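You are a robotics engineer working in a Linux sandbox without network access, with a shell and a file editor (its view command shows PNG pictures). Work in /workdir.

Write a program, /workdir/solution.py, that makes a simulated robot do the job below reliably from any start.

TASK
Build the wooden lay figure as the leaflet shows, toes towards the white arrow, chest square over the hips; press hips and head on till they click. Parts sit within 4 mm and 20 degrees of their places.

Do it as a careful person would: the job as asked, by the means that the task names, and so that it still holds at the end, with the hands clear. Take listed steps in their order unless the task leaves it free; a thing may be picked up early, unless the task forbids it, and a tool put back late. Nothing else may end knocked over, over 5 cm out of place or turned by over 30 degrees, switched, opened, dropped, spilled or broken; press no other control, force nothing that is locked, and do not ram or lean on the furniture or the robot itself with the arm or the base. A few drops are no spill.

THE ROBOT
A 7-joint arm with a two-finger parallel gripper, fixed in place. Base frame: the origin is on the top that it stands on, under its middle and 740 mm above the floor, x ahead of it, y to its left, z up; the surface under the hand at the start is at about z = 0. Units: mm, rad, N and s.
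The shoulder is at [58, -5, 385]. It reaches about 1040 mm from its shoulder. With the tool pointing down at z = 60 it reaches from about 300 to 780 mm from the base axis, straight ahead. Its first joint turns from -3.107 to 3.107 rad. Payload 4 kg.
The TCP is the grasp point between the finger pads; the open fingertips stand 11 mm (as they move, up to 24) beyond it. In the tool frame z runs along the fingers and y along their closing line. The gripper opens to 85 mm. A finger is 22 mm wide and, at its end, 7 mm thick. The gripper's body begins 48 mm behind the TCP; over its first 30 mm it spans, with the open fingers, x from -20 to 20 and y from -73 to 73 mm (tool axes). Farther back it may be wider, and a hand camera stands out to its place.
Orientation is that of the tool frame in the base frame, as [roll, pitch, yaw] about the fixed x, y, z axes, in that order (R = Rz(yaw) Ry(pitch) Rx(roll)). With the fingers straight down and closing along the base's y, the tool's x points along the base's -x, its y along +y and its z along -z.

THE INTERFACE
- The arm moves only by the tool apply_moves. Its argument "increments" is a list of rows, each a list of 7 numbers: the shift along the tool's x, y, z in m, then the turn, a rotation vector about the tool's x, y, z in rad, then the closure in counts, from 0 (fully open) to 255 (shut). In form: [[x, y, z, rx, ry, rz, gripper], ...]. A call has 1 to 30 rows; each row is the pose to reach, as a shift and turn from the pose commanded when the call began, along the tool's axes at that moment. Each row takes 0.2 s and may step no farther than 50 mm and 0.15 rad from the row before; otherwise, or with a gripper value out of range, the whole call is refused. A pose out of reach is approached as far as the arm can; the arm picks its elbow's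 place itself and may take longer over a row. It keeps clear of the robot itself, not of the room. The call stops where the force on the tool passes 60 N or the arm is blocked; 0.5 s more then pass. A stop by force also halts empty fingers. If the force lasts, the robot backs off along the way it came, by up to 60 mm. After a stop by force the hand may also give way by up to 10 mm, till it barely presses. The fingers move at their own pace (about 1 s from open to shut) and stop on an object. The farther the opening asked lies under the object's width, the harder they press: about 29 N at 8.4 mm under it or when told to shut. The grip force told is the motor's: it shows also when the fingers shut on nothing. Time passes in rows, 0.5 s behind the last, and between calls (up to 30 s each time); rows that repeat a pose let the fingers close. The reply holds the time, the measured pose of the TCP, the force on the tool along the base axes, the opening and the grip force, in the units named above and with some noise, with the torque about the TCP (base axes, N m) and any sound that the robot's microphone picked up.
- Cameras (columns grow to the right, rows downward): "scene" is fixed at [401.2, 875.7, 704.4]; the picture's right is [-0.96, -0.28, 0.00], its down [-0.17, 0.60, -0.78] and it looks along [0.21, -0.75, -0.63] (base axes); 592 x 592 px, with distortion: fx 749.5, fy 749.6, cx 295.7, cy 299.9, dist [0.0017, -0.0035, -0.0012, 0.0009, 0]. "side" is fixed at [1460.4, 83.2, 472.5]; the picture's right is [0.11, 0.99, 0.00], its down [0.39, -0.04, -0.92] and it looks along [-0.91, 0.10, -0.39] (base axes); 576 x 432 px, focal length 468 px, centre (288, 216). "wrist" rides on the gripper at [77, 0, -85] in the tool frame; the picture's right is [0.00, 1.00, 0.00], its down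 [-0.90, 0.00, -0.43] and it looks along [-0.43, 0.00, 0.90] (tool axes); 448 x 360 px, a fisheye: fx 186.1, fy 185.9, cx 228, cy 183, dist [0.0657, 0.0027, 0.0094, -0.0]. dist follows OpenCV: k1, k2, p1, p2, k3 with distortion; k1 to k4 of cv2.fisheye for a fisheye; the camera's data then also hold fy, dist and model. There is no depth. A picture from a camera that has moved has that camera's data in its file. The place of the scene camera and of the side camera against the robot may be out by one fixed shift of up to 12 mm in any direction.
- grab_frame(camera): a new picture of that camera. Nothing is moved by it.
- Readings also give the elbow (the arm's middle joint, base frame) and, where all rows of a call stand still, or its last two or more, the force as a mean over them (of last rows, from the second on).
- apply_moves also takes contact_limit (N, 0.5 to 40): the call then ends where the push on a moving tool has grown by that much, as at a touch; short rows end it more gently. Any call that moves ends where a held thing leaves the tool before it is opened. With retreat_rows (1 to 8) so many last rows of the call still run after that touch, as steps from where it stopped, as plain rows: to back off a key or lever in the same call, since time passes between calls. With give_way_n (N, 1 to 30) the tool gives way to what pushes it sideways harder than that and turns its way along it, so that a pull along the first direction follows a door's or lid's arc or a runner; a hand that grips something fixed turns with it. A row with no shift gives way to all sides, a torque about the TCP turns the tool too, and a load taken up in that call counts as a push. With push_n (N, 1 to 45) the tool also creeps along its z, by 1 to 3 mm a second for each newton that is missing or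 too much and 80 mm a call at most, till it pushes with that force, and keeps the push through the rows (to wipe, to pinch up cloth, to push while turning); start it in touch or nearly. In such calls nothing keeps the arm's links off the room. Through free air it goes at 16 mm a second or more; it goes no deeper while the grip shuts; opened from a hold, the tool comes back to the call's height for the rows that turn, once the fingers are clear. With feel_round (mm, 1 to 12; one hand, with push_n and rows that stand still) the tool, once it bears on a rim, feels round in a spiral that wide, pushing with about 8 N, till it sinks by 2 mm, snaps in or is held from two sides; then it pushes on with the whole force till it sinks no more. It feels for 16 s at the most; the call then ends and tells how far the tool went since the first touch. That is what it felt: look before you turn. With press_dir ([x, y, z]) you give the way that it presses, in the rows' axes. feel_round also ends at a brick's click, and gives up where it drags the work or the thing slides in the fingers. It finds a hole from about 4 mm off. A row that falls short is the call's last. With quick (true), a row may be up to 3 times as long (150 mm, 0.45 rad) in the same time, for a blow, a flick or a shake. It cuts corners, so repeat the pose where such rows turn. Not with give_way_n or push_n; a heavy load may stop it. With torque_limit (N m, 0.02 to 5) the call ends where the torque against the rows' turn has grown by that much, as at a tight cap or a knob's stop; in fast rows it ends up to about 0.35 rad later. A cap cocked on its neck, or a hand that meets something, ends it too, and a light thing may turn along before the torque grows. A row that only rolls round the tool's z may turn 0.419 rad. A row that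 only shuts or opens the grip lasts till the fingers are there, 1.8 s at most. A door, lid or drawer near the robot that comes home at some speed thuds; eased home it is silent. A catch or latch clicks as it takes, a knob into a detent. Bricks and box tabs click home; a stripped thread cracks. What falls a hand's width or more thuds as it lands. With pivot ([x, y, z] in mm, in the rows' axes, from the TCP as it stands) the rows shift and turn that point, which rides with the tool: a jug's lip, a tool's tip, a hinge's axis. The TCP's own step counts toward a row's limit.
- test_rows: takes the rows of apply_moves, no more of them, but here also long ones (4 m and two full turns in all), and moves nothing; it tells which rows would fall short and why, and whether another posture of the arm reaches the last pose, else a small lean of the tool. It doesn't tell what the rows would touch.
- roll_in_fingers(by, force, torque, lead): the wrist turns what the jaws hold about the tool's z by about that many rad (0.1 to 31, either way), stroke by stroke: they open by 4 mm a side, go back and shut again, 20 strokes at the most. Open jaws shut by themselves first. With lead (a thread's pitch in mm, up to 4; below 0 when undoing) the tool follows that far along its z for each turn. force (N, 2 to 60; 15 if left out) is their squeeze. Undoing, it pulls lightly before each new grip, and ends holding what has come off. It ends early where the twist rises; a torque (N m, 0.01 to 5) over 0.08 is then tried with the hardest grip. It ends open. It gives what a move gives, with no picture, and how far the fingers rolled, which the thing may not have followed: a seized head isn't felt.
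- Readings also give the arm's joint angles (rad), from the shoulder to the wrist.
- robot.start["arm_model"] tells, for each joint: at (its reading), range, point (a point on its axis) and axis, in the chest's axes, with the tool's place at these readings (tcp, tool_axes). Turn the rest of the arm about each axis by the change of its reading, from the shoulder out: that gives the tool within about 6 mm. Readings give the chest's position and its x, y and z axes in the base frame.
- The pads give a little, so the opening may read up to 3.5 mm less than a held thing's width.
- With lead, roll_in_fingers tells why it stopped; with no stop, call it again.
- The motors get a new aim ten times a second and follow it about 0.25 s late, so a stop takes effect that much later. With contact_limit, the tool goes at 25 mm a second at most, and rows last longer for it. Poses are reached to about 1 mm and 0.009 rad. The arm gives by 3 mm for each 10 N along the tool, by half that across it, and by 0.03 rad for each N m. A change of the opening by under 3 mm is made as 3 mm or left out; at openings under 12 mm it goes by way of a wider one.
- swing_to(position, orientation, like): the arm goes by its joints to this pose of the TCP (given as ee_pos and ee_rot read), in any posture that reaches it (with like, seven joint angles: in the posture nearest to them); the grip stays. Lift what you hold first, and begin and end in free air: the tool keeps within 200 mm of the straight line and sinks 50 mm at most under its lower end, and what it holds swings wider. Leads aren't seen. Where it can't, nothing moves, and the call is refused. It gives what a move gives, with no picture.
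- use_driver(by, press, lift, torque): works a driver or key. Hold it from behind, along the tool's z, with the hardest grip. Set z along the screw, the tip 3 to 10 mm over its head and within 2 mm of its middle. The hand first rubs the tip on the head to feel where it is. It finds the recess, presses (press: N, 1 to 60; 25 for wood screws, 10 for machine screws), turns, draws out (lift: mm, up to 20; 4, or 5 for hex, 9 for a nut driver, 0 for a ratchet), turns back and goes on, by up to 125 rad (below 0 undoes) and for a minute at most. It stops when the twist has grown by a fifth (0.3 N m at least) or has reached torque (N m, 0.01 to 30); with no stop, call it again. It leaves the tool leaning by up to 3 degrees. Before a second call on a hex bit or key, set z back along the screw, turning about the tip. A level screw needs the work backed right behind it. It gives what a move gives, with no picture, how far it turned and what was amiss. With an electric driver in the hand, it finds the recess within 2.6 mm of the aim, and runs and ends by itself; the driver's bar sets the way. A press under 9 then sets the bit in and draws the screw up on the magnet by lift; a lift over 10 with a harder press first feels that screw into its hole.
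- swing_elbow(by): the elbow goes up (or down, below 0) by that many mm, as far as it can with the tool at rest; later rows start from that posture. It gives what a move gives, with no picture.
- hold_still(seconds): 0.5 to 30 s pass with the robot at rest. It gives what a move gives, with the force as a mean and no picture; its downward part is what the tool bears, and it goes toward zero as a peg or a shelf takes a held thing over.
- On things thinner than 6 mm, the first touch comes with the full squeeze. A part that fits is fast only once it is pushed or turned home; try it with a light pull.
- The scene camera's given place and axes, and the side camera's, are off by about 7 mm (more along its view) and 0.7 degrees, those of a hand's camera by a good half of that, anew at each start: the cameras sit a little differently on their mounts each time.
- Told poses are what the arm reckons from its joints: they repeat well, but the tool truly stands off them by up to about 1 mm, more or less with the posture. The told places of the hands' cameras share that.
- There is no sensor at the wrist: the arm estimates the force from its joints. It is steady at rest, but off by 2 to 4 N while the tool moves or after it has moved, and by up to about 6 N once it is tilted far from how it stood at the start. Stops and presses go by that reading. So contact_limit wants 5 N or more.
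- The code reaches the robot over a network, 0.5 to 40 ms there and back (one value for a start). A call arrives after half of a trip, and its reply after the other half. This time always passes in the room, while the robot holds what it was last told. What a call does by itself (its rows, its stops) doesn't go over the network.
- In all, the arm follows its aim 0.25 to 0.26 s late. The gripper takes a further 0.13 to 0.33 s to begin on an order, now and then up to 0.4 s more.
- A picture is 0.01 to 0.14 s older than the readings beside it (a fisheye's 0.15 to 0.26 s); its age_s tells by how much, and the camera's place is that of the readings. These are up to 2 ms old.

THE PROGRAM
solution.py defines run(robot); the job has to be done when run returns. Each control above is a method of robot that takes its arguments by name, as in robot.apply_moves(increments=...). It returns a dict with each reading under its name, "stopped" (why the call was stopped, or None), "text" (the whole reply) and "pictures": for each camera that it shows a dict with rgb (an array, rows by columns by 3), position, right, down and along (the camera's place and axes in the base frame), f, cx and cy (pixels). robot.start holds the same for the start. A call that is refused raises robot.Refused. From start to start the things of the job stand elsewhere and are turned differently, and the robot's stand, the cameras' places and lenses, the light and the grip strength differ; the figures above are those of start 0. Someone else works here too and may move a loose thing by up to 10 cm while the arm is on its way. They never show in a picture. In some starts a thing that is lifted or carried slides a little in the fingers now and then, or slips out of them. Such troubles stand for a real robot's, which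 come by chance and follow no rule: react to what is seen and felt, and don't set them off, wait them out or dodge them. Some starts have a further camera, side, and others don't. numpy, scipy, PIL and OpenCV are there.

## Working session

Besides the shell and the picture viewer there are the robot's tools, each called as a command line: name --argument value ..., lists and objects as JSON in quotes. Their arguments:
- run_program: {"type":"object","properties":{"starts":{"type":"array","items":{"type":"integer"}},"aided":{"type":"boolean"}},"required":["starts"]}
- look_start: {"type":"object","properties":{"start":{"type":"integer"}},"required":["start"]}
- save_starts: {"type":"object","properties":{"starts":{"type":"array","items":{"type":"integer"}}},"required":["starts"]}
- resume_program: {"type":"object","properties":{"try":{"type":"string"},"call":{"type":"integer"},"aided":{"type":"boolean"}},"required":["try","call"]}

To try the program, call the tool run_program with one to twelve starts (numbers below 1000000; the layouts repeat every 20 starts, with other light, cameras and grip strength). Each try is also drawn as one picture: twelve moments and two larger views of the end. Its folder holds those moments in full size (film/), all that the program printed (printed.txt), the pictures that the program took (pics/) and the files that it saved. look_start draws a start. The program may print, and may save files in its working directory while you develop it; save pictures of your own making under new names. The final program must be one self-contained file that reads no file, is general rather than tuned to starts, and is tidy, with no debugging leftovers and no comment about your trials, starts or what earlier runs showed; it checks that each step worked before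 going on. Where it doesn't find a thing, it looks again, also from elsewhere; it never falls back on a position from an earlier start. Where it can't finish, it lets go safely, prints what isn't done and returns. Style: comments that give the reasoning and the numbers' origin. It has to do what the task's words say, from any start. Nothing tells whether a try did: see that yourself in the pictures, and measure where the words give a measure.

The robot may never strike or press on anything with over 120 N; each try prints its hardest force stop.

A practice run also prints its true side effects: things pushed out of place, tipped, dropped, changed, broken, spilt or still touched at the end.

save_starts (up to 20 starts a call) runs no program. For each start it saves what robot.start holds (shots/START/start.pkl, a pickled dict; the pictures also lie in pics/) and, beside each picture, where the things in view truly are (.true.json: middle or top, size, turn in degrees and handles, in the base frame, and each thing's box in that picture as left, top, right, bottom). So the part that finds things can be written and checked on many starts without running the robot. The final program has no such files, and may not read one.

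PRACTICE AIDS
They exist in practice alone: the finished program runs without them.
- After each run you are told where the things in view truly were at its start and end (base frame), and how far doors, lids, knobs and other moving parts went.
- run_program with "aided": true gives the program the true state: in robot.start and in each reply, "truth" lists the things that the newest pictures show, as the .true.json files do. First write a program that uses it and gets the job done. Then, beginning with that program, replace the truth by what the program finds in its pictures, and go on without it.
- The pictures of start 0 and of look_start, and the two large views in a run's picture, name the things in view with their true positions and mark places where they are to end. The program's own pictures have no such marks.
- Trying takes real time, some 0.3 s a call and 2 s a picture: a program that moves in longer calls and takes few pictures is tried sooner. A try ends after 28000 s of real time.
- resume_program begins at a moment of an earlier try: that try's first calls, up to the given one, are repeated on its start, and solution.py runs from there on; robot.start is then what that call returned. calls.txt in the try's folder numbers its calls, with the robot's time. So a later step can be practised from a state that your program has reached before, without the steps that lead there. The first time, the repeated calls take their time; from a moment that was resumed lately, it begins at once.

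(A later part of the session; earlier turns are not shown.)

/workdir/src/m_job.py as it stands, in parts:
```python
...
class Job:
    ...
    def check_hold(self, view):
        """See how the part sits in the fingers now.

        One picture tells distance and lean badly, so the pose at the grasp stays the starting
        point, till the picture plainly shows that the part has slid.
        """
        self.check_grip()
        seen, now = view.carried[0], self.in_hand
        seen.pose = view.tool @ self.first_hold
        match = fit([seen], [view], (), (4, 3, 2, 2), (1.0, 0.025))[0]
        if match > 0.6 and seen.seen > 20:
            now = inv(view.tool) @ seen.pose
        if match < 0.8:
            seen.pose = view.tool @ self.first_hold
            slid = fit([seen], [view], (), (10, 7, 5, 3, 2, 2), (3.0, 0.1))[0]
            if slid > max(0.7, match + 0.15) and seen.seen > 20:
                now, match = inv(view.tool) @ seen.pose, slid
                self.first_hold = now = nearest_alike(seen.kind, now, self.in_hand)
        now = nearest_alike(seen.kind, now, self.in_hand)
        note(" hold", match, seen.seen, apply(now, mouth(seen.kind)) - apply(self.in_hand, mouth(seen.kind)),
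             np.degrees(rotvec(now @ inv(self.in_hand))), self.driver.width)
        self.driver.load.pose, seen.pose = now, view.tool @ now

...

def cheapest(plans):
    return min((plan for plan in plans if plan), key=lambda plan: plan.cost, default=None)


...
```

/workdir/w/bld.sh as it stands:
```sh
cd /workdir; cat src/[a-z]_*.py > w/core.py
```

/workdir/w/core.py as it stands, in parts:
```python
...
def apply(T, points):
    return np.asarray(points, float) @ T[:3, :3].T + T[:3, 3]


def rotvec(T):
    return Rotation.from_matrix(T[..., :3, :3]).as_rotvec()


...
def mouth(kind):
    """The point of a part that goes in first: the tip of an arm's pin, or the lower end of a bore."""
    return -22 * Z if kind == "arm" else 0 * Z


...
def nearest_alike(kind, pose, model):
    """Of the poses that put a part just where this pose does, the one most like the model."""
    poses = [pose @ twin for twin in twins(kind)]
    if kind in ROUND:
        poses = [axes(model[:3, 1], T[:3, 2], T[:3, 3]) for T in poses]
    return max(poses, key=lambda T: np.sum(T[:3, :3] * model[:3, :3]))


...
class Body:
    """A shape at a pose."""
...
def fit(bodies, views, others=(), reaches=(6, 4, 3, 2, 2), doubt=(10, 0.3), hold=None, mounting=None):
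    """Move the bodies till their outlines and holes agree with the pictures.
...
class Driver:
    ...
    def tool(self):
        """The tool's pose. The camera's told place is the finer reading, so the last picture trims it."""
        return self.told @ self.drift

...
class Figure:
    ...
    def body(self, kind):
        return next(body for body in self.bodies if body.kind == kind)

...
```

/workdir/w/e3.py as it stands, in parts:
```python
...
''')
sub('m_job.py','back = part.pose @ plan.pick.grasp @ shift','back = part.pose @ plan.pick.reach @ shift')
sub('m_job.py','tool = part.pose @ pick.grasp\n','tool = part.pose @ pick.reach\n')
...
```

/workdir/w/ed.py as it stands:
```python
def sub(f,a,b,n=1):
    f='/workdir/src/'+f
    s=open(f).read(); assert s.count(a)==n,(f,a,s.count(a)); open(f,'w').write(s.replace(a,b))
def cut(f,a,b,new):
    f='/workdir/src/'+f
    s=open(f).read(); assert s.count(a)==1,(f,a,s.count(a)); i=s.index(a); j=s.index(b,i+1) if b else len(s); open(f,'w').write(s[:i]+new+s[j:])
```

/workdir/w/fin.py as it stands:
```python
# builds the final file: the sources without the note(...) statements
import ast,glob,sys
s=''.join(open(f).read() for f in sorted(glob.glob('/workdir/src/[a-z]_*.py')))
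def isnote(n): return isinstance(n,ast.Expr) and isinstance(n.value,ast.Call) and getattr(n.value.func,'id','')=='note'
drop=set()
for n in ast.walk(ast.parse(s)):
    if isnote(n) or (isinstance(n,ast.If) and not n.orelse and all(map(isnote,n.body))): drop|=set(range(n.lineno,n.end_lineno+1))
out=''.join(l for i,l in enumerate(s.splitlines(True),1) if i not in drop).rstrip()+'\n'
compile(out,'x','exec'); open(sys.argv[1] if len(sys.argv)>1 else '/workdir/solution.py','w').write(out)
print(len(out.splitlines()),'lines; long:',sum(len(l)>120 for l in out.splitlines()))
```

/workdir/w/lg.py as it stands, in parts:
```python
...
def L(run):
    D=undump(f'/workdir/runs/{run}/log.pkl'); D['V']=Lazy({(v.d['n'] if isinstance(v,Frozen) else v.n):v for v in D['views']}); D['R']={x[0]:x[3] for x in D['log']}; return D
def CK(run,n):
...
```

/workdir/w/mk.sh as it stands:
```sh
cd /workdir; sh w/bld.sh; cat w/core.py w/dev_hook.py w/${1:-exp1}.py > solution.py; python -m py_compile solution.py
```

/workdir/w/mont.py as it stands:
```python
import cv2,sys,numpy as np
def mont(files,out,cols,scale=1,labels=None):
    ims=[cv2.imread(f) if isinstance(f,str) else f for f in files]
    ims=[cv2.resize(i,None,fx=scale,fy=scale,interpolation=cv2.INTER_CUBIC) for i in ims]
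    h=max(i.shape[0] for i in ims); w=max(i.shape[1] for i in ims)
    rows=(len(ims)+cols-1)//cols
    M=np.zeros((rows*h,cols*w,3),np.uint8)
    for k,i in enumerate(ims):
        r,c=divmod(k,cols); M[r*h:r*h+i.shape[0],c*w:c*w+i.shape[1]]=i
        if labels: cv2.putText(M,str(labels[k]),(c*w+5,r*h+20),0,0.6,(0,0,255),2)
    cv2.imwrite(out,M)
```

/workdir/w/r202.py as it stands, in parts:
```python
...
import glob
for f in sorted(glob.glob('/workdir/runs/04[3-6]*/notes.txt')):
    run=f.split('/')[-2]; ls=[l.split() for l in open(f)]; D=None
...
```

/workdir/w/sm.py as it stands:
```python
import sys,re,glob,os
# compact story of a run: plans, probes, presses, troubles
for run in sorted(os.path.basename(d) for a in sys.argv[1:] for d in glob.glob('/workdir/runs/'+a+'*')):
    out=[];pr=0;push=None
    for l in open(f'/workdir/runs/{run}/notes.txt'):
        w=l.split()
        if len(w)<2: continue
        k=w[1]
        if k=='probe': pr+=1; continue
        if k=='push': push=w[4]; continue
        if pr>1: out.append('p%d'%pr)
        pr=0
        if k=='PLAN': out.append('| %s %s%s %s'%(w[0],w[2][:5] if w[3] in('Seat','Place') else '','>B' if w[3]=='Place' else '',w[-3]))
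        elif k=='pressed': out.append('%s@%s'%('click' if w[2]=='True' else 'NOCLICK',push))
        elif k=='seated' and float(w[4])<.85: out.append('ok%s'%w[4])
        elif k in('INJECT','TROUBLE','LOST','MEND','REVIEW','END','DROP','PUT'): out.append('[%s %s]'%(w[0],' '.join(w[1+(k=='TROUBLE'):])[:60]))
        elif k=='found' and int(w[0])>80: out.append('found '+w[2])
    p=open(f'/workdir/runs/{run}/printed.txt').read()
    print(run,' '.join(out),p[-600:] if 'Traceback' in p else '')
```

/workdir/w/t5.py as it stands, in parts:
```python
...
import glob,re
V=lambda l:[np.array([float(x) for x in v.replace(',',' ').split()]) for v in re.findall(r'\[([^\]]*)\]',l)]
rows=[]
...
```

View /workdir/w/a.png

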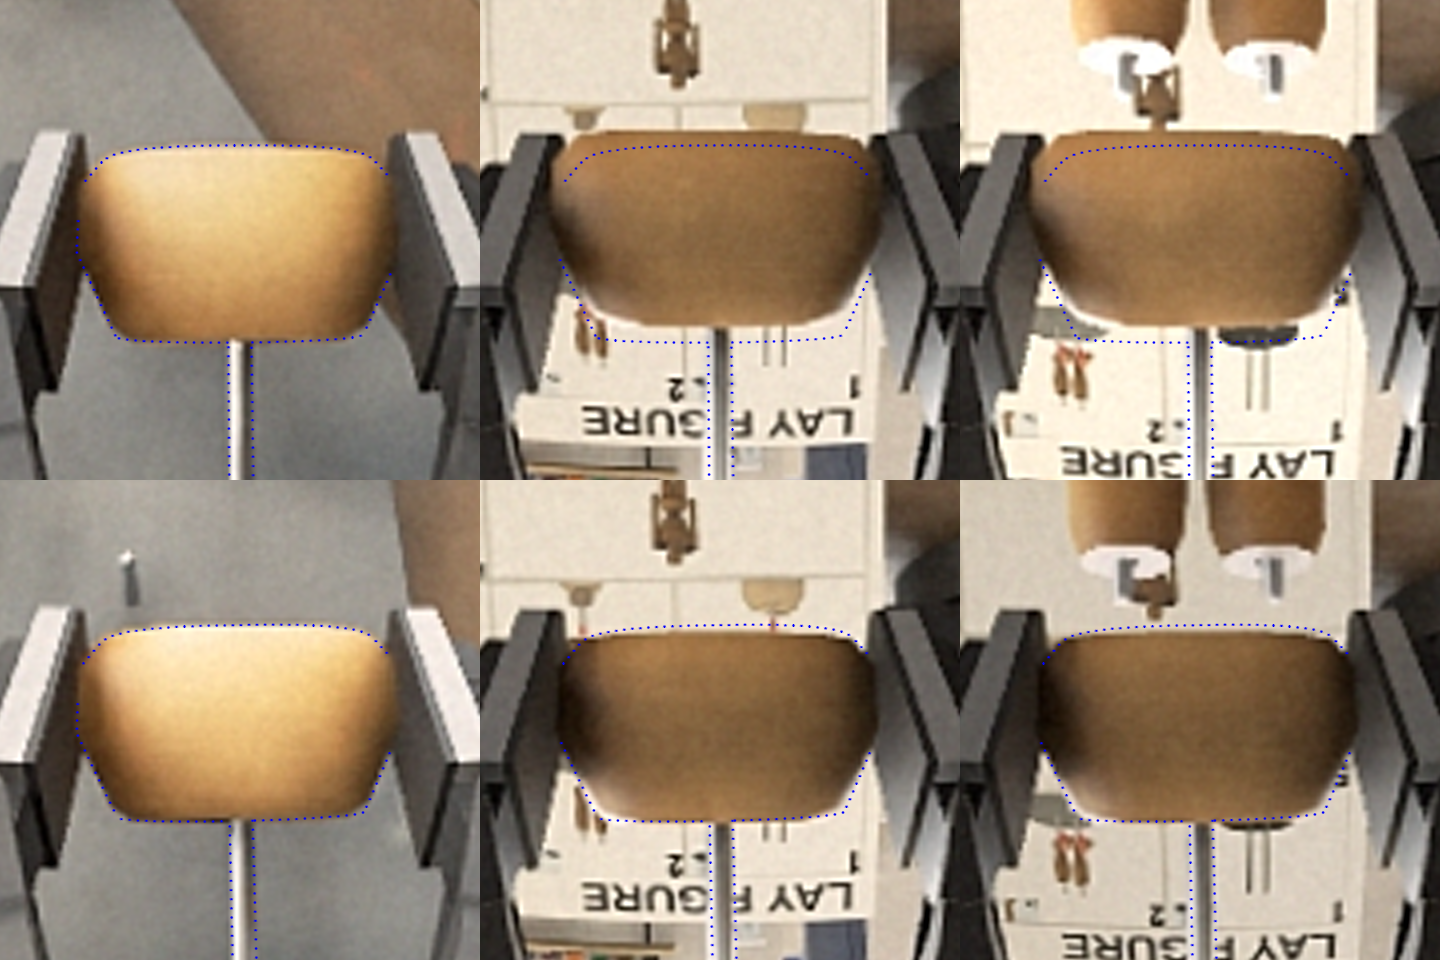

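```bash
cd /workdir; export OMP_NUM_THREADS=1 OPENBLAS_NUM_THREADS=1; cat > w/r205.py <<'E'
from lg import *
import glob,re
def pinched(pose, tool, sl=0.015):
    def hold(body):
        back = np.concatenate([apply(pose, body.shape.middle) - body.middle, rotvec(pose @ inv(body.pose))])
        ways = np.array([[*tool[:3,1]/0.7,0,0,0],[0,0,0,*tool[:3,0]/sl],[0,0,0,*tool[:3,2]/sl]])
        return np.column_stack([ways, ways@back])
    return hold
def vec(l,k): return np.array(re.findall(r'\[([^\]]*)\]',l)[k].replace(',',' ').split(),float)
for f in sorted(x for a in sys.argv[1:] for x in glob.glob('/workdir/runs/'+a+'*/notes.txt')):
    run=f.split('/')[-2]; ls=open(f).readlines(); D=None
    for i,l in enumerate(ls):
        w=l.split()
        if len(w)>3 and w[1]=='PLAN' and w[3]=='Seat':
            rest=[]
            for x in ls[i+1:]:
                if x.split()[1] in('PLAN','PUT'): break
                rest.append(x)
            holds=[x.split() for x in rest if x.split()[1]=='hold']; pr=[x for x in rest if x.split()[1]=='probe']
            if len(holds)<3 or not pr or not any(x.split()[1]=='seated' for x in rest): continue
            D=D or L(run); kind=w[2]
            v=D['V'][int(holds[0][0])]; first=inv(v.tool)@v.carried[0].pose
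            n=max(int(h[0]) for h in holds if int(h[0])<int(pr[-1].split()[0])); v=D['V'][n]; used=v.carried[0].pose
            felt=vec(pr[-1],1)[:2]
            true=apply(used,mouth(kind))[:2]-felt
            out=[]
            for doubt,re_,pin in (((1.0,0.025),(4,3,2,2),0),((1.0,0.025),(4,3,2,2),1),((3,0.1),(10,7,5,3,2,2),0),((3,0.1),(10,7,5,3,2,2),1)):
                p=Body(kind,v.tool@first); v.carried=[p]
                m=fit([p],[v],(),re_,doubt,pinched(p.pose,v.tool) if pin else None)[0]
                q=nearest_alike(kind,p.pose,used)
                out+=[m,np.linalg.norm(apply(q,mouth(kind))[:2]-true),np.degrees(np.linalg.norm(rotvec(q@inv(v.tool@first))))]
            print(run,n,kind,len(pr),'%.1f'%np.linalg.norm(felt),' '.join('%.2f'%x for x in out),flush=True)
E
cd w; (timeout 570 python r205.py 046 045 > o1.txt 2>&1 &) ; timeout 570 python r205.py 044 043 042 028 > o2.txt 2>&1; sleep 20; cat o1.txt o2.txt | wc -l; cat o1.txt o2.txt | awk '$6<0.8 || $4>2'
```

```text
97
045_start183 792 arm 3 1.3 0.48 1.09 0.17 0.48 1.04 0.08 0.79 2.05 3.72 0.70 2.14 3.99
045_start191 299 thigh 1 0.2 0.78 0.51 1.29 0.80 0.65 1.06 0.83 0.62 1.48 0.82 0.74 1.17
045_start191 1380 head 1 0.4 0.70 0.44 0.93 0.67 0.74 0.17 0.68 3.03 1.49 0.68 2.98 1.05
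045_start199 739 arm 1 0.3 0.77 0.35 0.96 0.62 0.27 0.32 0.80 1.09 2.35 0.75 1.18 2.73
046_start171 227 shin 1 0.4 0.79 0.32 0.18 0.81 0.32 0.21 0.96 0.44 8.25 0.79 0.31 0.21
046_start171 745 arm 5 1.1 0.43 1.90 0.51 0.39 1.93 0.12 0.84 0.78 7.61 0.71 0.71 6.95
046_start172 366 hips 1 1.1 0.77 1.06 0.54 0.85 0.86 0.36 0.91 0.98 7.15 0.90 0.14 2.02
046_start173 537 arm 1 0.8 0.59 0.99 0.97 0.60 0.98 0.46 0.64 2.78 2.26 0.60 1.61 1.43
046_start173 587 arm 1 0.3 0.64 0.86 0.19 0.65 0.76 0.07 0.81 2.24 3.44 0.79 2.25 3.64
046_start174 457 hips 22 1.3 0.79 1.32 1.23 0.83 1.34 1.27 0.84 1.45 4.25 0.90 1.30 2.61
046_start174 795 head 1 0.7 0.79 0.57 0.74 0.75 0.34 0.28 0.80 2.27 1.22 0.86 2.17 0.46
046_start175 642 arm 10 2.0 0.36 2.53 0.29 0.34 2.48 0.09 0.70 2.99 4.81 0.66 2.97 4.67
046_start175 788 head 1 0.4 0.76 0.48 0.12 0.80 0.49 0.06 0.85 2.04 0.33 0.83 1.86 0.04
046_start177 721 hips 21 0.6 0.79 0.64 1.55 0.79 0.66 0.81 0.80 1.75 3.17 0.81 0.41 2.31
046_start177 1139 arm 5 2.1 0.73 3.11 2.17 0.69 3.17 1.54 0.98 2.13 4.36 0.97 2.42 4.48
Traceback (most recent call last):
  File "/workdir/w/r205.py", line 21, in <module>
    D=D or L(run); kind=w[2]
           ~^^^^^
  File "<string>", line 39, in undump
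FileNotFoundError: [Errno 2] No such file or directory: '/workdir/runs/028_start114/log.pkl'
```

```bash
cd /workdir/w; cat o1.txt o2.txt | grep -E "^0" | python -c "
import sys,numpy as np
R=[l.split() for l in sys.stdin]
for k in ('shin','thigh','hips','ball','chest','arm','head',None):
    A=np.array([r[4:] for r in R if k in (None,r[2])],float)
    print(k,len(A),'used %.2f'%A[:,0].mean(),'err',A[:,2::3].mean(0).round(2),'match',A[:,1::3].mean(0).round(2),'rot',A[:,3::3].mean(0).round(1))
"; grep -h " arm " o1.txt o2.txt; awk '$1>=531 && $1<=660' ../runs/046_start175/notes.txt | grep -E "PLAN|hold|probe|width|take"| cut -c1-130
```

```text
shin 20 used 0.40 err [0.47 0.47 0.94 0.88] match [0.92 0.92 0.93 0.91] rot [0.6 0.5 2.3 1. ]
thigh 16 used 0.30 err [0.66 0.68 0.6  0.57] match [0.89 0.9  0.91 0.9 ] rot [0.8 0.7 1.2 1.1]
hips 10 used 0.56 err [0.56 0.53 0.71 0.48] match [0.87 0.87 0.89 0.89] rot [0.8 0.6 2.2 1.2]
ball 6 used 0.48 err [0.45 0.44 0.48 0.42] match [0.96 0.96 0.97 0.97] rot [0.3 0.3 1.1 0.8]
chest 6 used 0.38 err [0.61 0.61 1.09 1.09] match [0.9  0.9  0.87 0.88] rot [0.7 0.6 1.3 1.3]
arm 21 used 0.62 err [0.8  0.82 1.51 1.62] match [0.82 0.81 0.91 0.89] rot [0.6 0.4 2.9 2. ]
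head 10 used 0.45 err [0.47 0.48 1.45 1.52] match [0.87 0.88 0.87 0.88] rot [0.4 0.3 1.5 1.5]
None 89 used 0.46 err [0.6  0.61 1.02 1.01] match [0.88 0.88 0.91 0.9 ] rot [0.6 0.5 2.  1.3]
045_start183 792 arm 3 1.3 0.48 1.09 0.17 0.48 1.04 0.08 0.79 2.05 3.72 0.70 2.14 3.99
045_start183 907 arm 1 0.2 1.00 0.27 0.60 1.00 0.25 0.43 1.00 0.54 2.30 1.00 0.39 0.76
045_start190 874 arm 1 0.2 0.87 0.24 0.25 0.85 0.28 0.13 0.86 0.34 4.06 0.86 0.13 0.45
045_start191 1039 arm 2 0.2 0.97 0.21 0.71 0.96 0.27 0.67 0.97 1.07 1.01 0.97 0.90 0.97
045_start199 739 arm 1 0.3 0.77 0.35 0.96 0.62 0.27 0.32 0.80 1.09 2.35 0.75 1.18 2.73
045_start199 792 arm 1 0.5 0.93 0.51 0.36 0.93 0.47 0.26 0.97 3.61 3.12 0.98 3.43 2.77
046_start171 627 arm 1 0.4 0.90 0.38 1.99 0.87 0.63 1.19 0.98 0.77 4.75 0.90 1.71 1.55
046_start171 745 arm 5 1.1 0.43 1.90 0.51 0.39 1.93 0.12 0.84 0.78 7.61 0.71 0.71 6.95
046_start171 889 arm 1 0.2 0.98 0.22 0.38 0.99 0.24 0.35 1.00 0.78 0.70 1.00 1.11 0.84
046_start172 567 arm 1 0.6 0.96 0.84 0.42 0.96 0.83 0.37 0.99 2.18 1.66 0.99 3.26 0.63
046_start172 650 arm 1 0.1 0.95 0.08 0.23 0.95 0.09 0.09 0.95 0.38 1.05 0.95 0.54 0.18
046_start173 537 arm 1 0.8 0.59 0.99 0.97 0.60 0.98 0.46 0.64 2.78 2.26 0.60 1.61 1.43
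046_start173 587 arm 1 0.3 0.64 0.86 0.19 0.65 0.76 0.07 0.81 2.24 3.44 0.79 2.25 3.64
046_start173 674 arm 1 0.6 1.00 0.54 0.29 1.00 0.53 0.16 0.99 0.57 2.11 1.00 0.67 0.38
046_start174 645 arm 1 0.3 0.95 0.43 0.49 0.95 0.45 0.44 0.95 0.97 1.19 0.97 1.08 0.78
046_start174 730 arm 1 0.1 0.90 0.21 0.38 0.92 0.24 0.30 0.86 0.56 1.59 0.89 0.09 0.42
046_start175 518 arm 1 0.7 0.91 0.81 0.23 0.92 0.81 0.15 0.99 2.90 4.42 0.99 3.32 2.62
046_start175 642 arm 10 2.0 0.36 2.53 0.29 0.34 2.48 0.09 0.70 2.99 4.81 0.66 2.97 4.67
046_start175 726 arm 1 0.4 0.98 0.54 1.03 0.98 0.59 1.03 0.98 1.26 1.88 0.99 1.77 1.63
046_start177 1003 arm 1 0.6 1.00 0.78 0.45 1.00 0.85 0.25 0.99 1.62 2.47 0.98 2.29 0.79
046_start177 1139 arm 5 2.1 0.73 3.11 2.17 0.69 3.17 1.54 0.98 2.13 4.36 0.97 2.42 4.48
531 PLAN arm Seat c1.4(1.2 0.2) L9,7 d2 o26-14
548  width 14.0 13.8 19.3 [-0.06  0.1  -0.07] [-0.11 -0.03 -0.23]
551  hold 0.81 39.0 [-0.65  0.32 -0.33] [ 0.1  -0.03  0.09] 14.0
563  hold 0.69 53.0 [1.2  0.2  1.07] [-0.19 -0.08 -0.29] 14.0
566  hold 0.82 40.0 [-2.12 -0.1   1.6 ] [-0.81 -2.43 -0.57] 14.0
568  probe [-0.2  0.   0. ] True [ 0.08 -0.21 -0.43] [0.4, 1.8, 2.1]
571  probe [-1.  0.  0.] True [ 0.48  0.79 -0.43] [0.8, 1.4, 2.2]
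582  hold 0.79 44.0 [-0.33 -0.49 -0.18] [ 0.67 -0.07  0.07] 14.0
585  hold 0.86 36.0 [-1.09 -0.28  0.29] [ 0.34 -2.03 -1.14] 14.0
587  probe [1.4 0.  0. ] True [-0.15 -0.93  0.05] [0.1, 1.2, 2.3]
590  probe [-1.  -0.8  0. ] True [-1.25  0.67  0.35] [-0.8, 1.6, 3.1]
601  hold 0.98 41.0 [ 1.26 -0.67  0.12] [1.91 3.63 1.65] 14.0
604  hold 0.81 38.0 [-0.68  0.58 -0.13] [-1.85 -2.02 -1.27] 14.0
606  probe [-1.8 -0.4  0. ] True [-0.56  1.59  0.61] [-0.7, 2.0, 0.6]
609  probe [0.6 1.2 0. ] True [ 1.44 -0.21 -0.38] [-1.2, 0.5, 0.9]
620  hold 0.74 43.0 [ 0.42 -0.5   0.13] [1.43 1.36 0.67] 14.0
623  hold 0.74 36.0 [-0.43  0.43 -0.11] [-1.24 -1.21 -0.56] 14.0
625  probe [1.8 0.8 0. ] True [ 0.46 -1.5  -2.13] [-0.5, 0.1, 1.5]
628  probe [ 1.  -1.2  0. ] True [-1.24 -1.6   1.27] [0.7, 2.6, 2.7]
639  hold 0.95 40.0 [1.63 0.61 1.29] [0.4  3.28 1.64] 14.0
642  hold 0.58 42.0 [0. 0. 0.] [-0.  0.  0.] 14.0
644  probe [-2.2  0.8  0. ] True [1.38 2.27 3.44] [-1.0, -1.5, 3.1]
647  probe [2.6 0.  0. ] False [-0.62 -1.93 -8.06] [-0.5, 1.5, 2.7]
659 PLAN arm Place c5.8(1.9 0.5) L34,36 d0 o40-28
```

```bash
cd /workdir; export OMP_NUM_THREADS=1 OPENBLAS_NUM_THREADS=1
cat > w/e.py <<'E'
from ed import *
cut('m_job.py','''        seen.pose = view.tool @ self.first_hold
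        match = fit([seen], [view], (), (4, 3, 2, 2), (1.0, 0.025))[0]
''','''                now, match = inv(view.tool) @ seen.pose, slid
''','''        seen.pose = sure = view.tool @ self.first_hold
        match = fit([seen], [view], (), (4, 3, 2, 2), (1.0, 0.025), pinched(sure, view.tool))[0]
        if match > 0.6 and seen.seen > 20:
            now = inv(view.tool) @ seen.pose
        if match < 0.8:
            seen.pose = sure
            slid = fit([seen], [view], (), (10, 7, 5, 3, 2, 2), (3.0, 0.1), pinched(sure, view.tool))[0]
            if slid > max(0.68, match + 0.15) and seen.seen > 20:
''')
sub('m_job.py','''def cheapest(plans):
''','''def pinched(pose, tool):
    """A hold for fit: from this pose the part can only slide along the flat pads and turn about the closing line."""
    def hold(body):
        back = np.concatenate([apply(pose, body.shape.middle) - body.middle, rotvec(pose @ inv(body.pose))])
        across, closing, along = tool[:3, :3].T
        ways = np.array([[*closing / 0.7, 0, 0, 0], [0, 0, 0, *across / 0.02], [0, 0, 0, *along / 0.02]])
        return np.column_stack([ways, ways @ back])
    return hold


def cheapest(plans):
''')
E
cd w; python e.py; cd ..; sed -n '/def check_hold/,/Setting down/p' src/m_job.py; sh w/mk.sh exp1
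```

```text
    def check_hold(self, view):
        """See how the part sits in the fingers now.

        One picture tells distance and lean badly, so the pose at the grasp stays the starting
        point, till the picture plainly shows that the part has slid.
        """
        self.check_grip()
        seen, now = view.carried[0], self.in_hand
        seen.pose = sure = view.tool @ self.first_hold
        match = fit([seen], [view], (), (4, 3, 2, 2), (1.0, 0.025), pinched(sure, view.tool))[0]
        if match > 0.6 and seen.seen > 20:
            now = inv(view.tool) @ seen.pose
        if match < 0.8:
            seen.pose = sure
            slid = fit([seen], [view], (), (10, 7, 5, 3, 2, 2), (3.0, 0.1), pinched(sure, view.tool))[0]
            if slid > max(0.68, match + 0.15) and seen.seen > 20:
                now, match = inv(view.tool) @ seen.pose, slid
                self.first_hold = now = nearest_alike(seen.kind, now, self.in_hand)
        now = nearest_alike(seen.kind, now, self.in_hand)
        note(" hold", match, seen.seen, apply(now, mouth(seen.kind)) - apply(self.in_hand, mouth(seen.kind)),
             np.degrees(rotvec(now @ inv(self.in_hand))), self.driver.width)
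        self.driver.load.pose, seen.pose = now, view.tool @ now

    # ---- Setting down ----
```

run_program --starts '[174,177,178,179,180,192]' --aided true

```text
start 174: the program ran to its end; ended at 1117 s after 768 calls; force stops 0; side effects: none; picture: runs/047_start174/film.png
truly, at the start (base frame, mm): figure shin middle [385.0, 80.0, 40.0], turned 63.0 degrees; figure thigh middle [412.0, 155.0, 37.0], turned -102.0 degrees; figure shin middle [390.0, 419.0, 40.0], turned 61.0 degrees; figure thigh middle [326.0, 383.0, 37.0], turned -137.0 degrees; figure waist ball middle [400.0, 17.0, 17.0], turned -99.0 degrees; figure chest middle [542.0, 231.0, 34.0], turned -21.0 degrees; figure arm middle [299.0, 493.0, 15.0], turned 5.0 degrees; figure arm middle [366.0, 475.0, 15.0], turned 72.0 degrees; figure hips middle [528.0, 114.0, 19.0], turned 7.0 degrees; figure head middle [474.0, 662.0, 12.0], turned -3.0 degrees; figure stand middle [415.0, 320.0, 80.0], turned 90.0 degrees; lay figure board middle [435.0, 320.0, 55.0], turned 90.0 degrees; yellow t-shirt middle [264.0, -151.0, 32.0], its own corners (two of the hem, then the upper outer ends) [[250.0, -66.0, 2.0], [268.0, -143.0, 1.0], [166.0, -199.0, 1.0], [338.0, -94.0, 1.0]], the middle of its top edge [237.0, -241.0, 2.0], 21% lying open
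truly, at the end (base frame, mm): figure shin middle [426.0, 335.0, 56.0], turned 91.0 degrees; figure thigh middle [416.0, 335.0, 115.0], turned 19.0 degrees; figure shin middle [426.0, 309.0, 56.0], turned 92.0 degrees; figure thigh middle [415.0, 309.0, 115.0], turned -179.0 degrees; figure waist ball middle [415.0, 322.0, 179.0], turned 80.0 degrees; figure chest middle [415.0, 322.0, 212.0], turned 92.0 degrees; figure arm middle [416.0, 351.0, 196.0], turned 83.0 degrees; figure arm middle [416.0, 292.0, 196.0], turned -92.0 degrees; figure hips middle [415.0, 321.0, 194.0], turned -90.0 degrees; figure head middle [415.0, 322.0, 259.0], turned -91.0 degrees; lay figure leaflet middle [141.0, 376.0, 133.0], turned 92.0 degrees
The figure is built.
1430 1122

start 177: the program ran to its end; ended at 1090 s after 765 calls; force stops 0; side effects: none; picture: runs/047_start177/film.png
truly, at the start (base frame, mm): figure shin middle [679.0, 69.0, 9.0], turned 2.0 degrees; figure thigh middle [434.0, -102.0, 28.0], turned -100.0 degrees; figure shin middle [588.0, 393.0, 40.0], turned 86.0 degrees; figure thigh middle [356.0, 267.0, 37.0], turned 81.0 degrees; figure waist ball middle [482.0, -28.0, 17.0], turned 174.0 degrees; figure chest middle [600.0, 224.0, 34.0], turned -104.0 degrees; figure arm middle [580.0, 444.0, 15.0], turned -121.0 degrees; figure arm middle [622.0, 507.0, 15.0], turned -164.0 degrees; figure hips middle [636.0, 23.0, 15.0], turned 52.0 degrees; figure head middle [496.0, 581.0, 21.0], turned 27.0 degrees; yellow t-shirt middle [314.0, -201.0, 32.0], its own corners (two of the hem, then the upper outer ends) [[300.0, -116.0, 2.0], [318.0, -193.0, 1.0], [216.0, -249.0, 1.0], [388.0, -144.0, 1.0]], the middle of its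 top edge [286.0, -291.0, 2.0], 21% lying open
truly, at the end (base frame, mm): figure shin middle [476.0, 258.0, 56.0], turned 86.0 degrees; figure thigh middle [466.0, 284.0, 115.0], turned 99.0 degrees; figure shin middle [476.0, 284.0, 56.0], turned 91.0 degrees; figure thigh middle [466.0, 258.0, 115.0], turned -102.0 degrees; figure waist ball middle [465.0, 271.0, 179.0], turned -2.0 degrees; figure chest middle [466.0, 271.0, 212.0], turned -89.0 degrees; figure arm middle [466.0, 300.0, 196.0], turned 87.0 degrees; figure arm middle [466.0, 241.0, 196.0], turned -91.0 degrees; figure hips middle [465.0, 271.0, 194.0], turned -90.0 degrees; figure head middle [465.0, 271.0, 259.0], turned -71.0 degrees; figure stand middle [465.0, 271.0, 80.0], turned 90.0 degrees; lay figure board middle [485.0, 270.0, 55.0], turned 90.0 degrees
Setback: a swing ended early (the held thing left the tool; the commanded pose is now the measured one).
Setback: the arm slipped out of the fingers.
The figure is built.
1371 1109

start 178: the program ran to its end; ended at 1058 s after 754 calls; force stops 0; side effects: none; picture: runs/047_start178/film.png
truly, at the start (base frame, mm): figure shin middle [774.0, 61.0, 40.0], turned 130.0 degrees; figure thigh middle [730.0, -3.0, 37.0], turned -100.0 degrees; figure shin middle [444.0, 141.0, 40.0], turned -104.0 degrees; figure thigh middle [660.0, 24.0, 37.0], turned 16.0 degrees; figure waist ball middle [795.0, -56.0, 17.0], turned -175.0 degrees; figure chest middle [720.0, 155.0, 34.0], turned 23.0 degrees; figure arm middle [450.0, 247.0, 15.0], turned -158.0 degrees; figure arm middle [394.0, 194.0, 15.0], turned 97.0 degrees; figure hips middle [851.0, 82.0, 14.0], turned 112.0 degrees; figure head middle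 [365.0, 430.0, 13.0], turned -63.0 degrees; lay figure leaflet middle [488.0, -150.0, 133.0], turned 135.0 degrees
truly, at the end (base frame, mm): figure shin middle [561.0, 113.0, 56.0], turned 136.0 degrees; figure thigh middle [554.0, 105.0, 115.0], turned 51.0 degrees; figure shin middle [579.0, 94.0, 56.0], turned 134.0 degrees; figure thigh middle [572.0, 86.0, 115.0], turned 153.0 degrees; figure waist ball middle [563.0, 96.0, 179.0], turned -24.0 degrees; figure chest middle [563.0, 96.0, 212.0], turned 135.0 degrees; figure arm middle [584.0, 75.0, 196.0], turned -45.0 degrees; figure arm middle [543.0, 117.0, 196.0], turned 135.0 degrees; figure hips middle [563.0, 96.0, 194.0], turned 136.0 degrees; figure head middle [564.0, 97.0, 259.0], turned 104.0 degrees; figure stand middle [563.0, 96.0, 80.0], turned 135.0 degrees; lay figure leaflet middle [488.0, -150.0, 133.0], turned 135.0 degrees; lay figure board middle [576.0, 110.0, 55.0], turned 135.0 degrees
truly, parts that move: brown mailer front wall turns from 90 (shut) to 0 (open) degrees: 0 at the start, 0 to 0 on the way, 0 at the end
The figure is built.
1401 1135

start 179: the program ran to its end; ended at 1230 s after 854 calls; force stops 0; side effects: none; picture: runs/047_start179/film.png
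truly, at the start (base frame, mm): figure shin middle [753.0, 71.0, 40.0], turned 57.0 degrees; figure thigh middle [698.0, -60.0, 37.0], turned 28.0 degrees; figure shin middle [566.0, -73.0, 40.0], turned -68.0 degrees; figure thigh middle [605.0, 293.0, 28.0], turned 104.0 degrees; figure waist ball middle [739.0, -37.0, 17.0], turned 124.0 degrees; figure chest middle [689.0, 126.0, 34.0], turned -150.0 degrees; figure arm middle [476.0, 373.0, 15.0], turned 15.0 degrees; figure arm middle [543.0, 370.0, 6.0], turned -142.0 degrees; figure hips middle [735.0, -196.0, 14.0], turned -130.0 degrees; figure head middle [391.0, 368.0, 21.0], turned 41.0 degrees; lay figure leaflet middle [382.0, -139.0, 133.0], turned 142.0 degrees; figure stand middle [562.0, 95.0, 80.0], turned 135.0 degrees; lay figure board middle [576.0, 110.0, 55.0], turned 135.0 degrees
truly, at the end (base frame, mm): figure shin middle [580.0, 94.0, 56.0], turned 133.0 degrees; figure thigh middle [554.0, 105.0, 115.0], turned -58.0 degrees; figure shin middle [561.0, 113.0, 56.0], turned 135.0 degrees; figure thigh middle [573.0, 87.0, 115.0], turned -90.0 degrees; figure waist ball middle [563.0, 96.0, 179.0], turned -102.0 degrees; figure chest middle [564.0, 96.0, 212.0], turned -45.0 degrees; figure arm middle [584.0, 75.0, 196.0], turned -45.0 degrees; figure arm middle [543.0, 117.0, 196.0], turned 132.0 degrees; figure hips middle [563.0, 96.0, 194.0], turned 135.0 degrees; figure head middle [563.0, 97.0, 259.0], turned -105.0 degrees; figure stand middle [563.0, 96.0, 80.0], turned 135.0 degrees; lay figure leaflet middle [382.0, -139.0, 133.0], turned 142.0 degrees; lay figure board middle [576.0, 110.0, 55.0], turned 135.0 degrees
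Setback: the hips slipped out of the fingers.
The figure is built.
1605 1294

start 180: the program ran to its end; ended at 1271 s after 907 calls; force stops 0; side effects: none; picture: runs/047_start180/film.png
truly, at the start (base frame, mm): figure shin middle [659.0, -14.0, 40.0], turned 5.0 degrees; figure thigh middle [731.0, 8.0, 37.0], turned 80.0 degrees; figure shin middle [360.0, 139.0, 40.0], turned -128.0 degrees; figure thigh middle [474.0, 167.0, 37.0], turned 123.0 degrees; figure waist ball middle [709.0, -71.0, 17.0], turned -115.0 degrees; figure chest middle [677.0, 147.0, 34.0], turned 23.0 degrees; figure arm middle [543.0, 395.0, 6.0], turned -155.0 degrees; figure arm middle [517.0, 310.0, 15.0], turned -48.0 degrees; figure hips middle [877.0, 11.0, 15.0], turned 58.0 degrees; figure head middle [335.0, 343.0, 14.0], turned -179.0 degrees; lay figure leaflet middle [383.0, -112.0, 133.0], turned 138.0 degrees; yellow t-shirt middle [789.0, -344.0, 32.0], its own corners (two of the hem, then the upper outer ends) [[718.0, -294.0, 2.0], [786.0, -335.0, 1.0], [753.0, -448.0, 1.0], [801.0, -251.0, 1.0]], the middle of its top edge [832.0, -427.0, 2.0], 21% lying open; figure stand middle [562.0, 95.0, 80.0], turned 135.0 degrees
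truly, at the end (base frame, mm): figure shin middle [579.0, 94.0, 56.0], turned 134.0 degrees; figure thigh middle [572.0, 87.0, 115.0], turned -170.0 degrees; figure shin middle [561.0, 112.0, 56.0], turned 135.0 degrees; figure thigh middle [553.0, 105.0, 115.0], turned 126.0 degrees; figure waist ball middle [563.0, 96.0, 179.0], turned 166.0 degrees; figure chest middle [562.0, 96.0, 212.0], turned 134.0 degrees; figure arm middle [583.0, 75.0, 196.0], turned -42.0 degrees; figure arm middle [542.0, 117.0, 196.0], turned 136.0 degrees; figure hips middle [563.0, 96.0, 194.0], turned 135.0 degrees; figure head middle [563.0, 96.0, 259.0], turned 165.0 degrees; lay figure leaflet middle [383.0, -112.0, 133.0], turned 138.0 degrees; figure stand middle [563.0, 96.0, 80.0], turned 135.0 degrees; lay figure board middle [576.0, 110.0, 55.0], turned 135.0 degrees
Setback: a swing ended early (the held thing left the tool; the commanded pose is now the measured one).
Setback: the thigh slipped out of the fingers.
Setback: a swing ended early (the held thing left the tool; the commanded pose is now the measured one).
Setback: the hips slipped out of the fingers.
Setback: the ball does not lie as was thought.
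The figure is built.
1625 1326

start 192: the program ran to its end; ended at 1230 s after 839 calls; force stops 0; side effects: none; picture: runs/047_start192/film.png
truly, at the start (base frame, mm): figure shin middle [780.0, 35.0, 40.0], turned -115.0 degrees; figure thigh middle [733.0, -5.0, 37.0], turned 69.0 degrees; figure shin middle [220.0, 202.0, 9.0], turned -126.0 degrees; figure thigh middle [641.0, -6.0, 37.0], turned 83.0 degrees; figure waist ball middle [756.0, -66.0, 17.0], turned 83.0 degrees; figure chest middle [656.0, 194.0, 34.0], turned -42.0 degrees; figure arm middle [477.0, 424.0, 13.0], turned 176.0 degrees; figure arm middle [598.0, 310.0, 6.0], turned -131.0 degrees; figure hips middle [650.0, -154.0, 15.0], turned 35.0 degrees; figure head middle [343.0, 384.0, 12.0], turned 10.0 degrees; lay figure leaflet middle [417.0, -138.0, 133.0], turned 134.0 degrees
truly, at the end (base frame, mm): figure shin middle [562.0, 113.0, 56.0], turned 133.0 degrees; figure thigh middle [555.0, 106.0, 115.0], turned -11.0 degrees; figure shin middle [581.0, 95.0, 56.0], turned 136.0 degrees; figure thigh middle [573.0, 87.0, 115.0], turned -46.0 degrees; figure waist ball middle [564.0, 97.0, 179.0], turned -146.0 degrees; figure chest middle [564.0, 96.0, 212.0], turned -46.0 degrees; figure arm middle [544.0, 118.0, 196.0], turned 130.0 degrees; figure arm middle [585.0, 75.0, 196.0], turned -47.0 degrees; figure hips middle [564.0, 97.0, 194.0], turned 134.0 degrees; figure head middle [564.0, 97.0, 259.0], turned -106.0 degrees; figure stand middle [564.0, 97.0, 80.0], turned 134.0 degrees; lay figure leaflet middle [417.0, -138.0, 133.0], turned 134.0 degrees; lay figure board middle [576.0, 110.0, 55.0], turned 135.0 degrees
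Setback: the hips slipped out of the fingers.
Setback: a swing ended early (the held thing left the tool; the commanded pose is now the measured one).
Setback: something has been moved.
The figure is built.
1596 1308
```

```bash
cd /workdir; export OMP_NUM_THREADS=1 OPENBLAS_NUM_THREADS=1; python w/sm.py 047 | cut -c1-700; sh w/bld.sh; python w/fin.py; wc -l solution.py; python -m py_compile solution.py && echo compiled; python -m pyflakes solution.py 2>&1 | head; grep -n -i -E "note\(\"|truth|open\(|pickle|traceback|start [0-9]|trial|earlier run|debug" solution.py; cp solution.py bak/solution_048.py; rm -rf bak/src_048; cp -r src bak/src_048; sed -n 1,60p solution.py; df -h /workdir | tail -1
```

```text
047_start174 | 61 shin L30,29 | 111 shin L22,22 | 165 thigh L0,0 | 216 thigh L0,0 | 268 hips L60,37 click@7.2 | 335 ball L1,0 | 385 chest L0,0 | 440 arm L59,30 [505 MEND arm 0.0 -8.47 False False] | 505  L39,39 | 517 arm>B L1,1 | 547 arm L58,30 p2 [606 MEND chest 0.0 3.97 False False] | 606  L0,0 [618 MEND arm 0.0 -7.72 False False] | 618  L39,39 | 634 head L22,53 p3 click@8.2 [751 REVIEW 6] [751 MEND arm 0.0 -9.38 False False] | 751  L2,2 [766 END] 
047_start177 | 62 shin L4,82 | 114 shin L14,14 | 166 thigh L0,0 | 216 thigh L0,0 | 267 hips>B L6,1 | 296 hips L61,37 click@5.7 | 365 ball L1,0 | 421 chest L0,0 | 471 arm L13,75 [522 MEND chest 0.0 -4.39 False False] | 522  L0,0 | 536 arm>B L28,37 [562 a swing ended early (the held thing left the tool; the comma] [564 LOST arm] [564 the arm slipped out of the fingers] found arm | 578 arm>B L23,23 | 611 arm L58,30 | 662 head L19,60 click@3.0 [764 REVIEW 5] [764 END] 
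047_start178 | 61 shin L22,22 | 111 shin L30,30 | 161 thigh L0,0 | 210 thigh L7,7 | 260 hips>B L18,21 | 293 hips L46,52 click@7.7 | 361 ball L22,22 | 415 chest L7,7 | 467 arm L59,29 | 522 arm L9,7 | 569 arm>B L1,1 | 600 arm L58,30 | 653 head L13,60 click@2.6 [752 REVIEW 5] [752 END] 
047_start179 | 61 shin L29,30 | 111 shin L29,29 [164 MEND shin 0.0 13.16 False False] | 164  L22,22 | 191 thigh L7,7 | 244 thigh L0,0 | 294 hips L38,60 [316 LOST hips] [316 the hips slipped out of the fingers] found hips | 334 hips L40,52 click@9.8 | 401 ball L7,7 | 453 chest L0,0 | 504 arm>B L2,1 | 537 arm L58,30 p2 p2 [629 MEND arm 0.0 -10.65 False False] | 629  L39,39 | 659 arm L9,7 | 708 arm L51,37 | 759 head L2,74 click@1.2 [852 REVIEW 5] [852 END] 
047_start180 | 62 shin L29,29 | 113 shin>B L15,14 | 145 shin L22,22 | 193 thigh L7,7 [219 a swing ended early (the held thing left the tool; the comma] [221 LOST thigh] [221 the thigh slipped out of the fingers] found thigh | 236 thigh L7,7 | 287 thigh L0,0 | 337 hips>B L30,36 | 366 hips L46,52 [390 a swing ended early (the held thing left the tool; the comma] [392 LOST hips] [392 the hips slipped out of the fingers] found hips | 406 hips>B L2,1 | 435 hips L46,52 click@8.5 | 504 ball L0,0 [521 LOST ball] [521 the ball does not lie as was thought] found ball | 536 ball L21,22 | 586 chest L0,0 | 638 arm>B L2,1 | 668 arm L58,29 | 719 arm L14,74 p2 p2 p2 | 809 head L28,67 click@2.4 [905 REVIEW 5
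047_start192 | 63 shin>B L25,24 | 92 shin L58,29 | 146 shin L22,22 | 197 thigh L6,7 | 249 thigh L7,7 | 298 hips>B L20,16 [321 LOST hips] [321 the hips slipped out of the fingers] [322 a swing ended early (the held thing left the tool; the comma] found hips | 338 hips>B L21,16 | 369 hips L46,52 [374 LOST ball] [374 something has been moved] found ball | 390 hips L53,45 click@12.9 | 457 ball L19,22 | 509 chest L0,0 | 561 arm>B L4,8 | 591 arm L58,30 | 643 arm>B L3,1 | 672 arm L58,30 p2 | 742 head L11,67 click@0.6 [837 REVIEW 5] [837 END] 
2725 lines; long: 0
2725 solution.py
compiled
python3.13: No module named pyflakes
1645:        def is_open(j):
"""Builds the wooden lay figure on its stand, in the order of the leaflet.

1. The wrist camera looks the table over. Measured shapes of the board, the stand and the ten parts
   are fitted to the edges in its pictures, which also shows how the camera sits on its mount.
2. For each part a grasp is searched that has room both on the table and at the part's seat. Where
   there is none, the part is first set down in the open and taken anew.
3. Over the seat, the held part and the figure are measured together. The rod or hole is then felt
   for with a light touch, and hips and head are pressed on till a click is heard.
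4. Each part is looked at once it sits, and the whole figure at the end. What has been moved or has
   slipped is searched for again; what sits turned or too high is taken again and set right.

Units are mm, rad and N, in the robot's base frame unless another is named.
"""

import copy
import functools
import itertools
import re
from dataclasses import dataclass

import cv2
import numpy as np
from numpy.linalg import inv
from scipy import ndimage
from scipy.spatial import ConvexHull, cKDTree
from scipy.spatial.transform import Rotation

X, Y, Z = np.eye(3)


# --------------------------------------------------------------------------
# Geometry; a pose is a 4 x 4 matrix
# --------------------------------------------------------------------------

def unit(v):
    v = np.asarray(v, float)
    return v / np.maximum(np.linalg.norm(v, axis=-1, keepdims=True), 1e-12)


def frame(rotation=None, position=(0, 0, 0)):
    T = np.eye(4)
    if rotation is not None:
        T[:3, :3] = rotation
    T[:3, 3] = position
    return T


def shift(v):
    return frame(None, v)


def turn(vector, about=(0, 0, 0)):
    """The turn by a rotation vector about a point."""
    R = cv2.Rodrigues(np.asarray(vector, float))[0]
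    return frame(R, np.asarray(about, float) - R @ about)


def axes(y, z, position=(0, 0, 0)):
    """The frame with this z axis whose y axis comes nearest to y."""
    z = unit(z)
/dev/vda        252G  9.7G   72G  12% /
```

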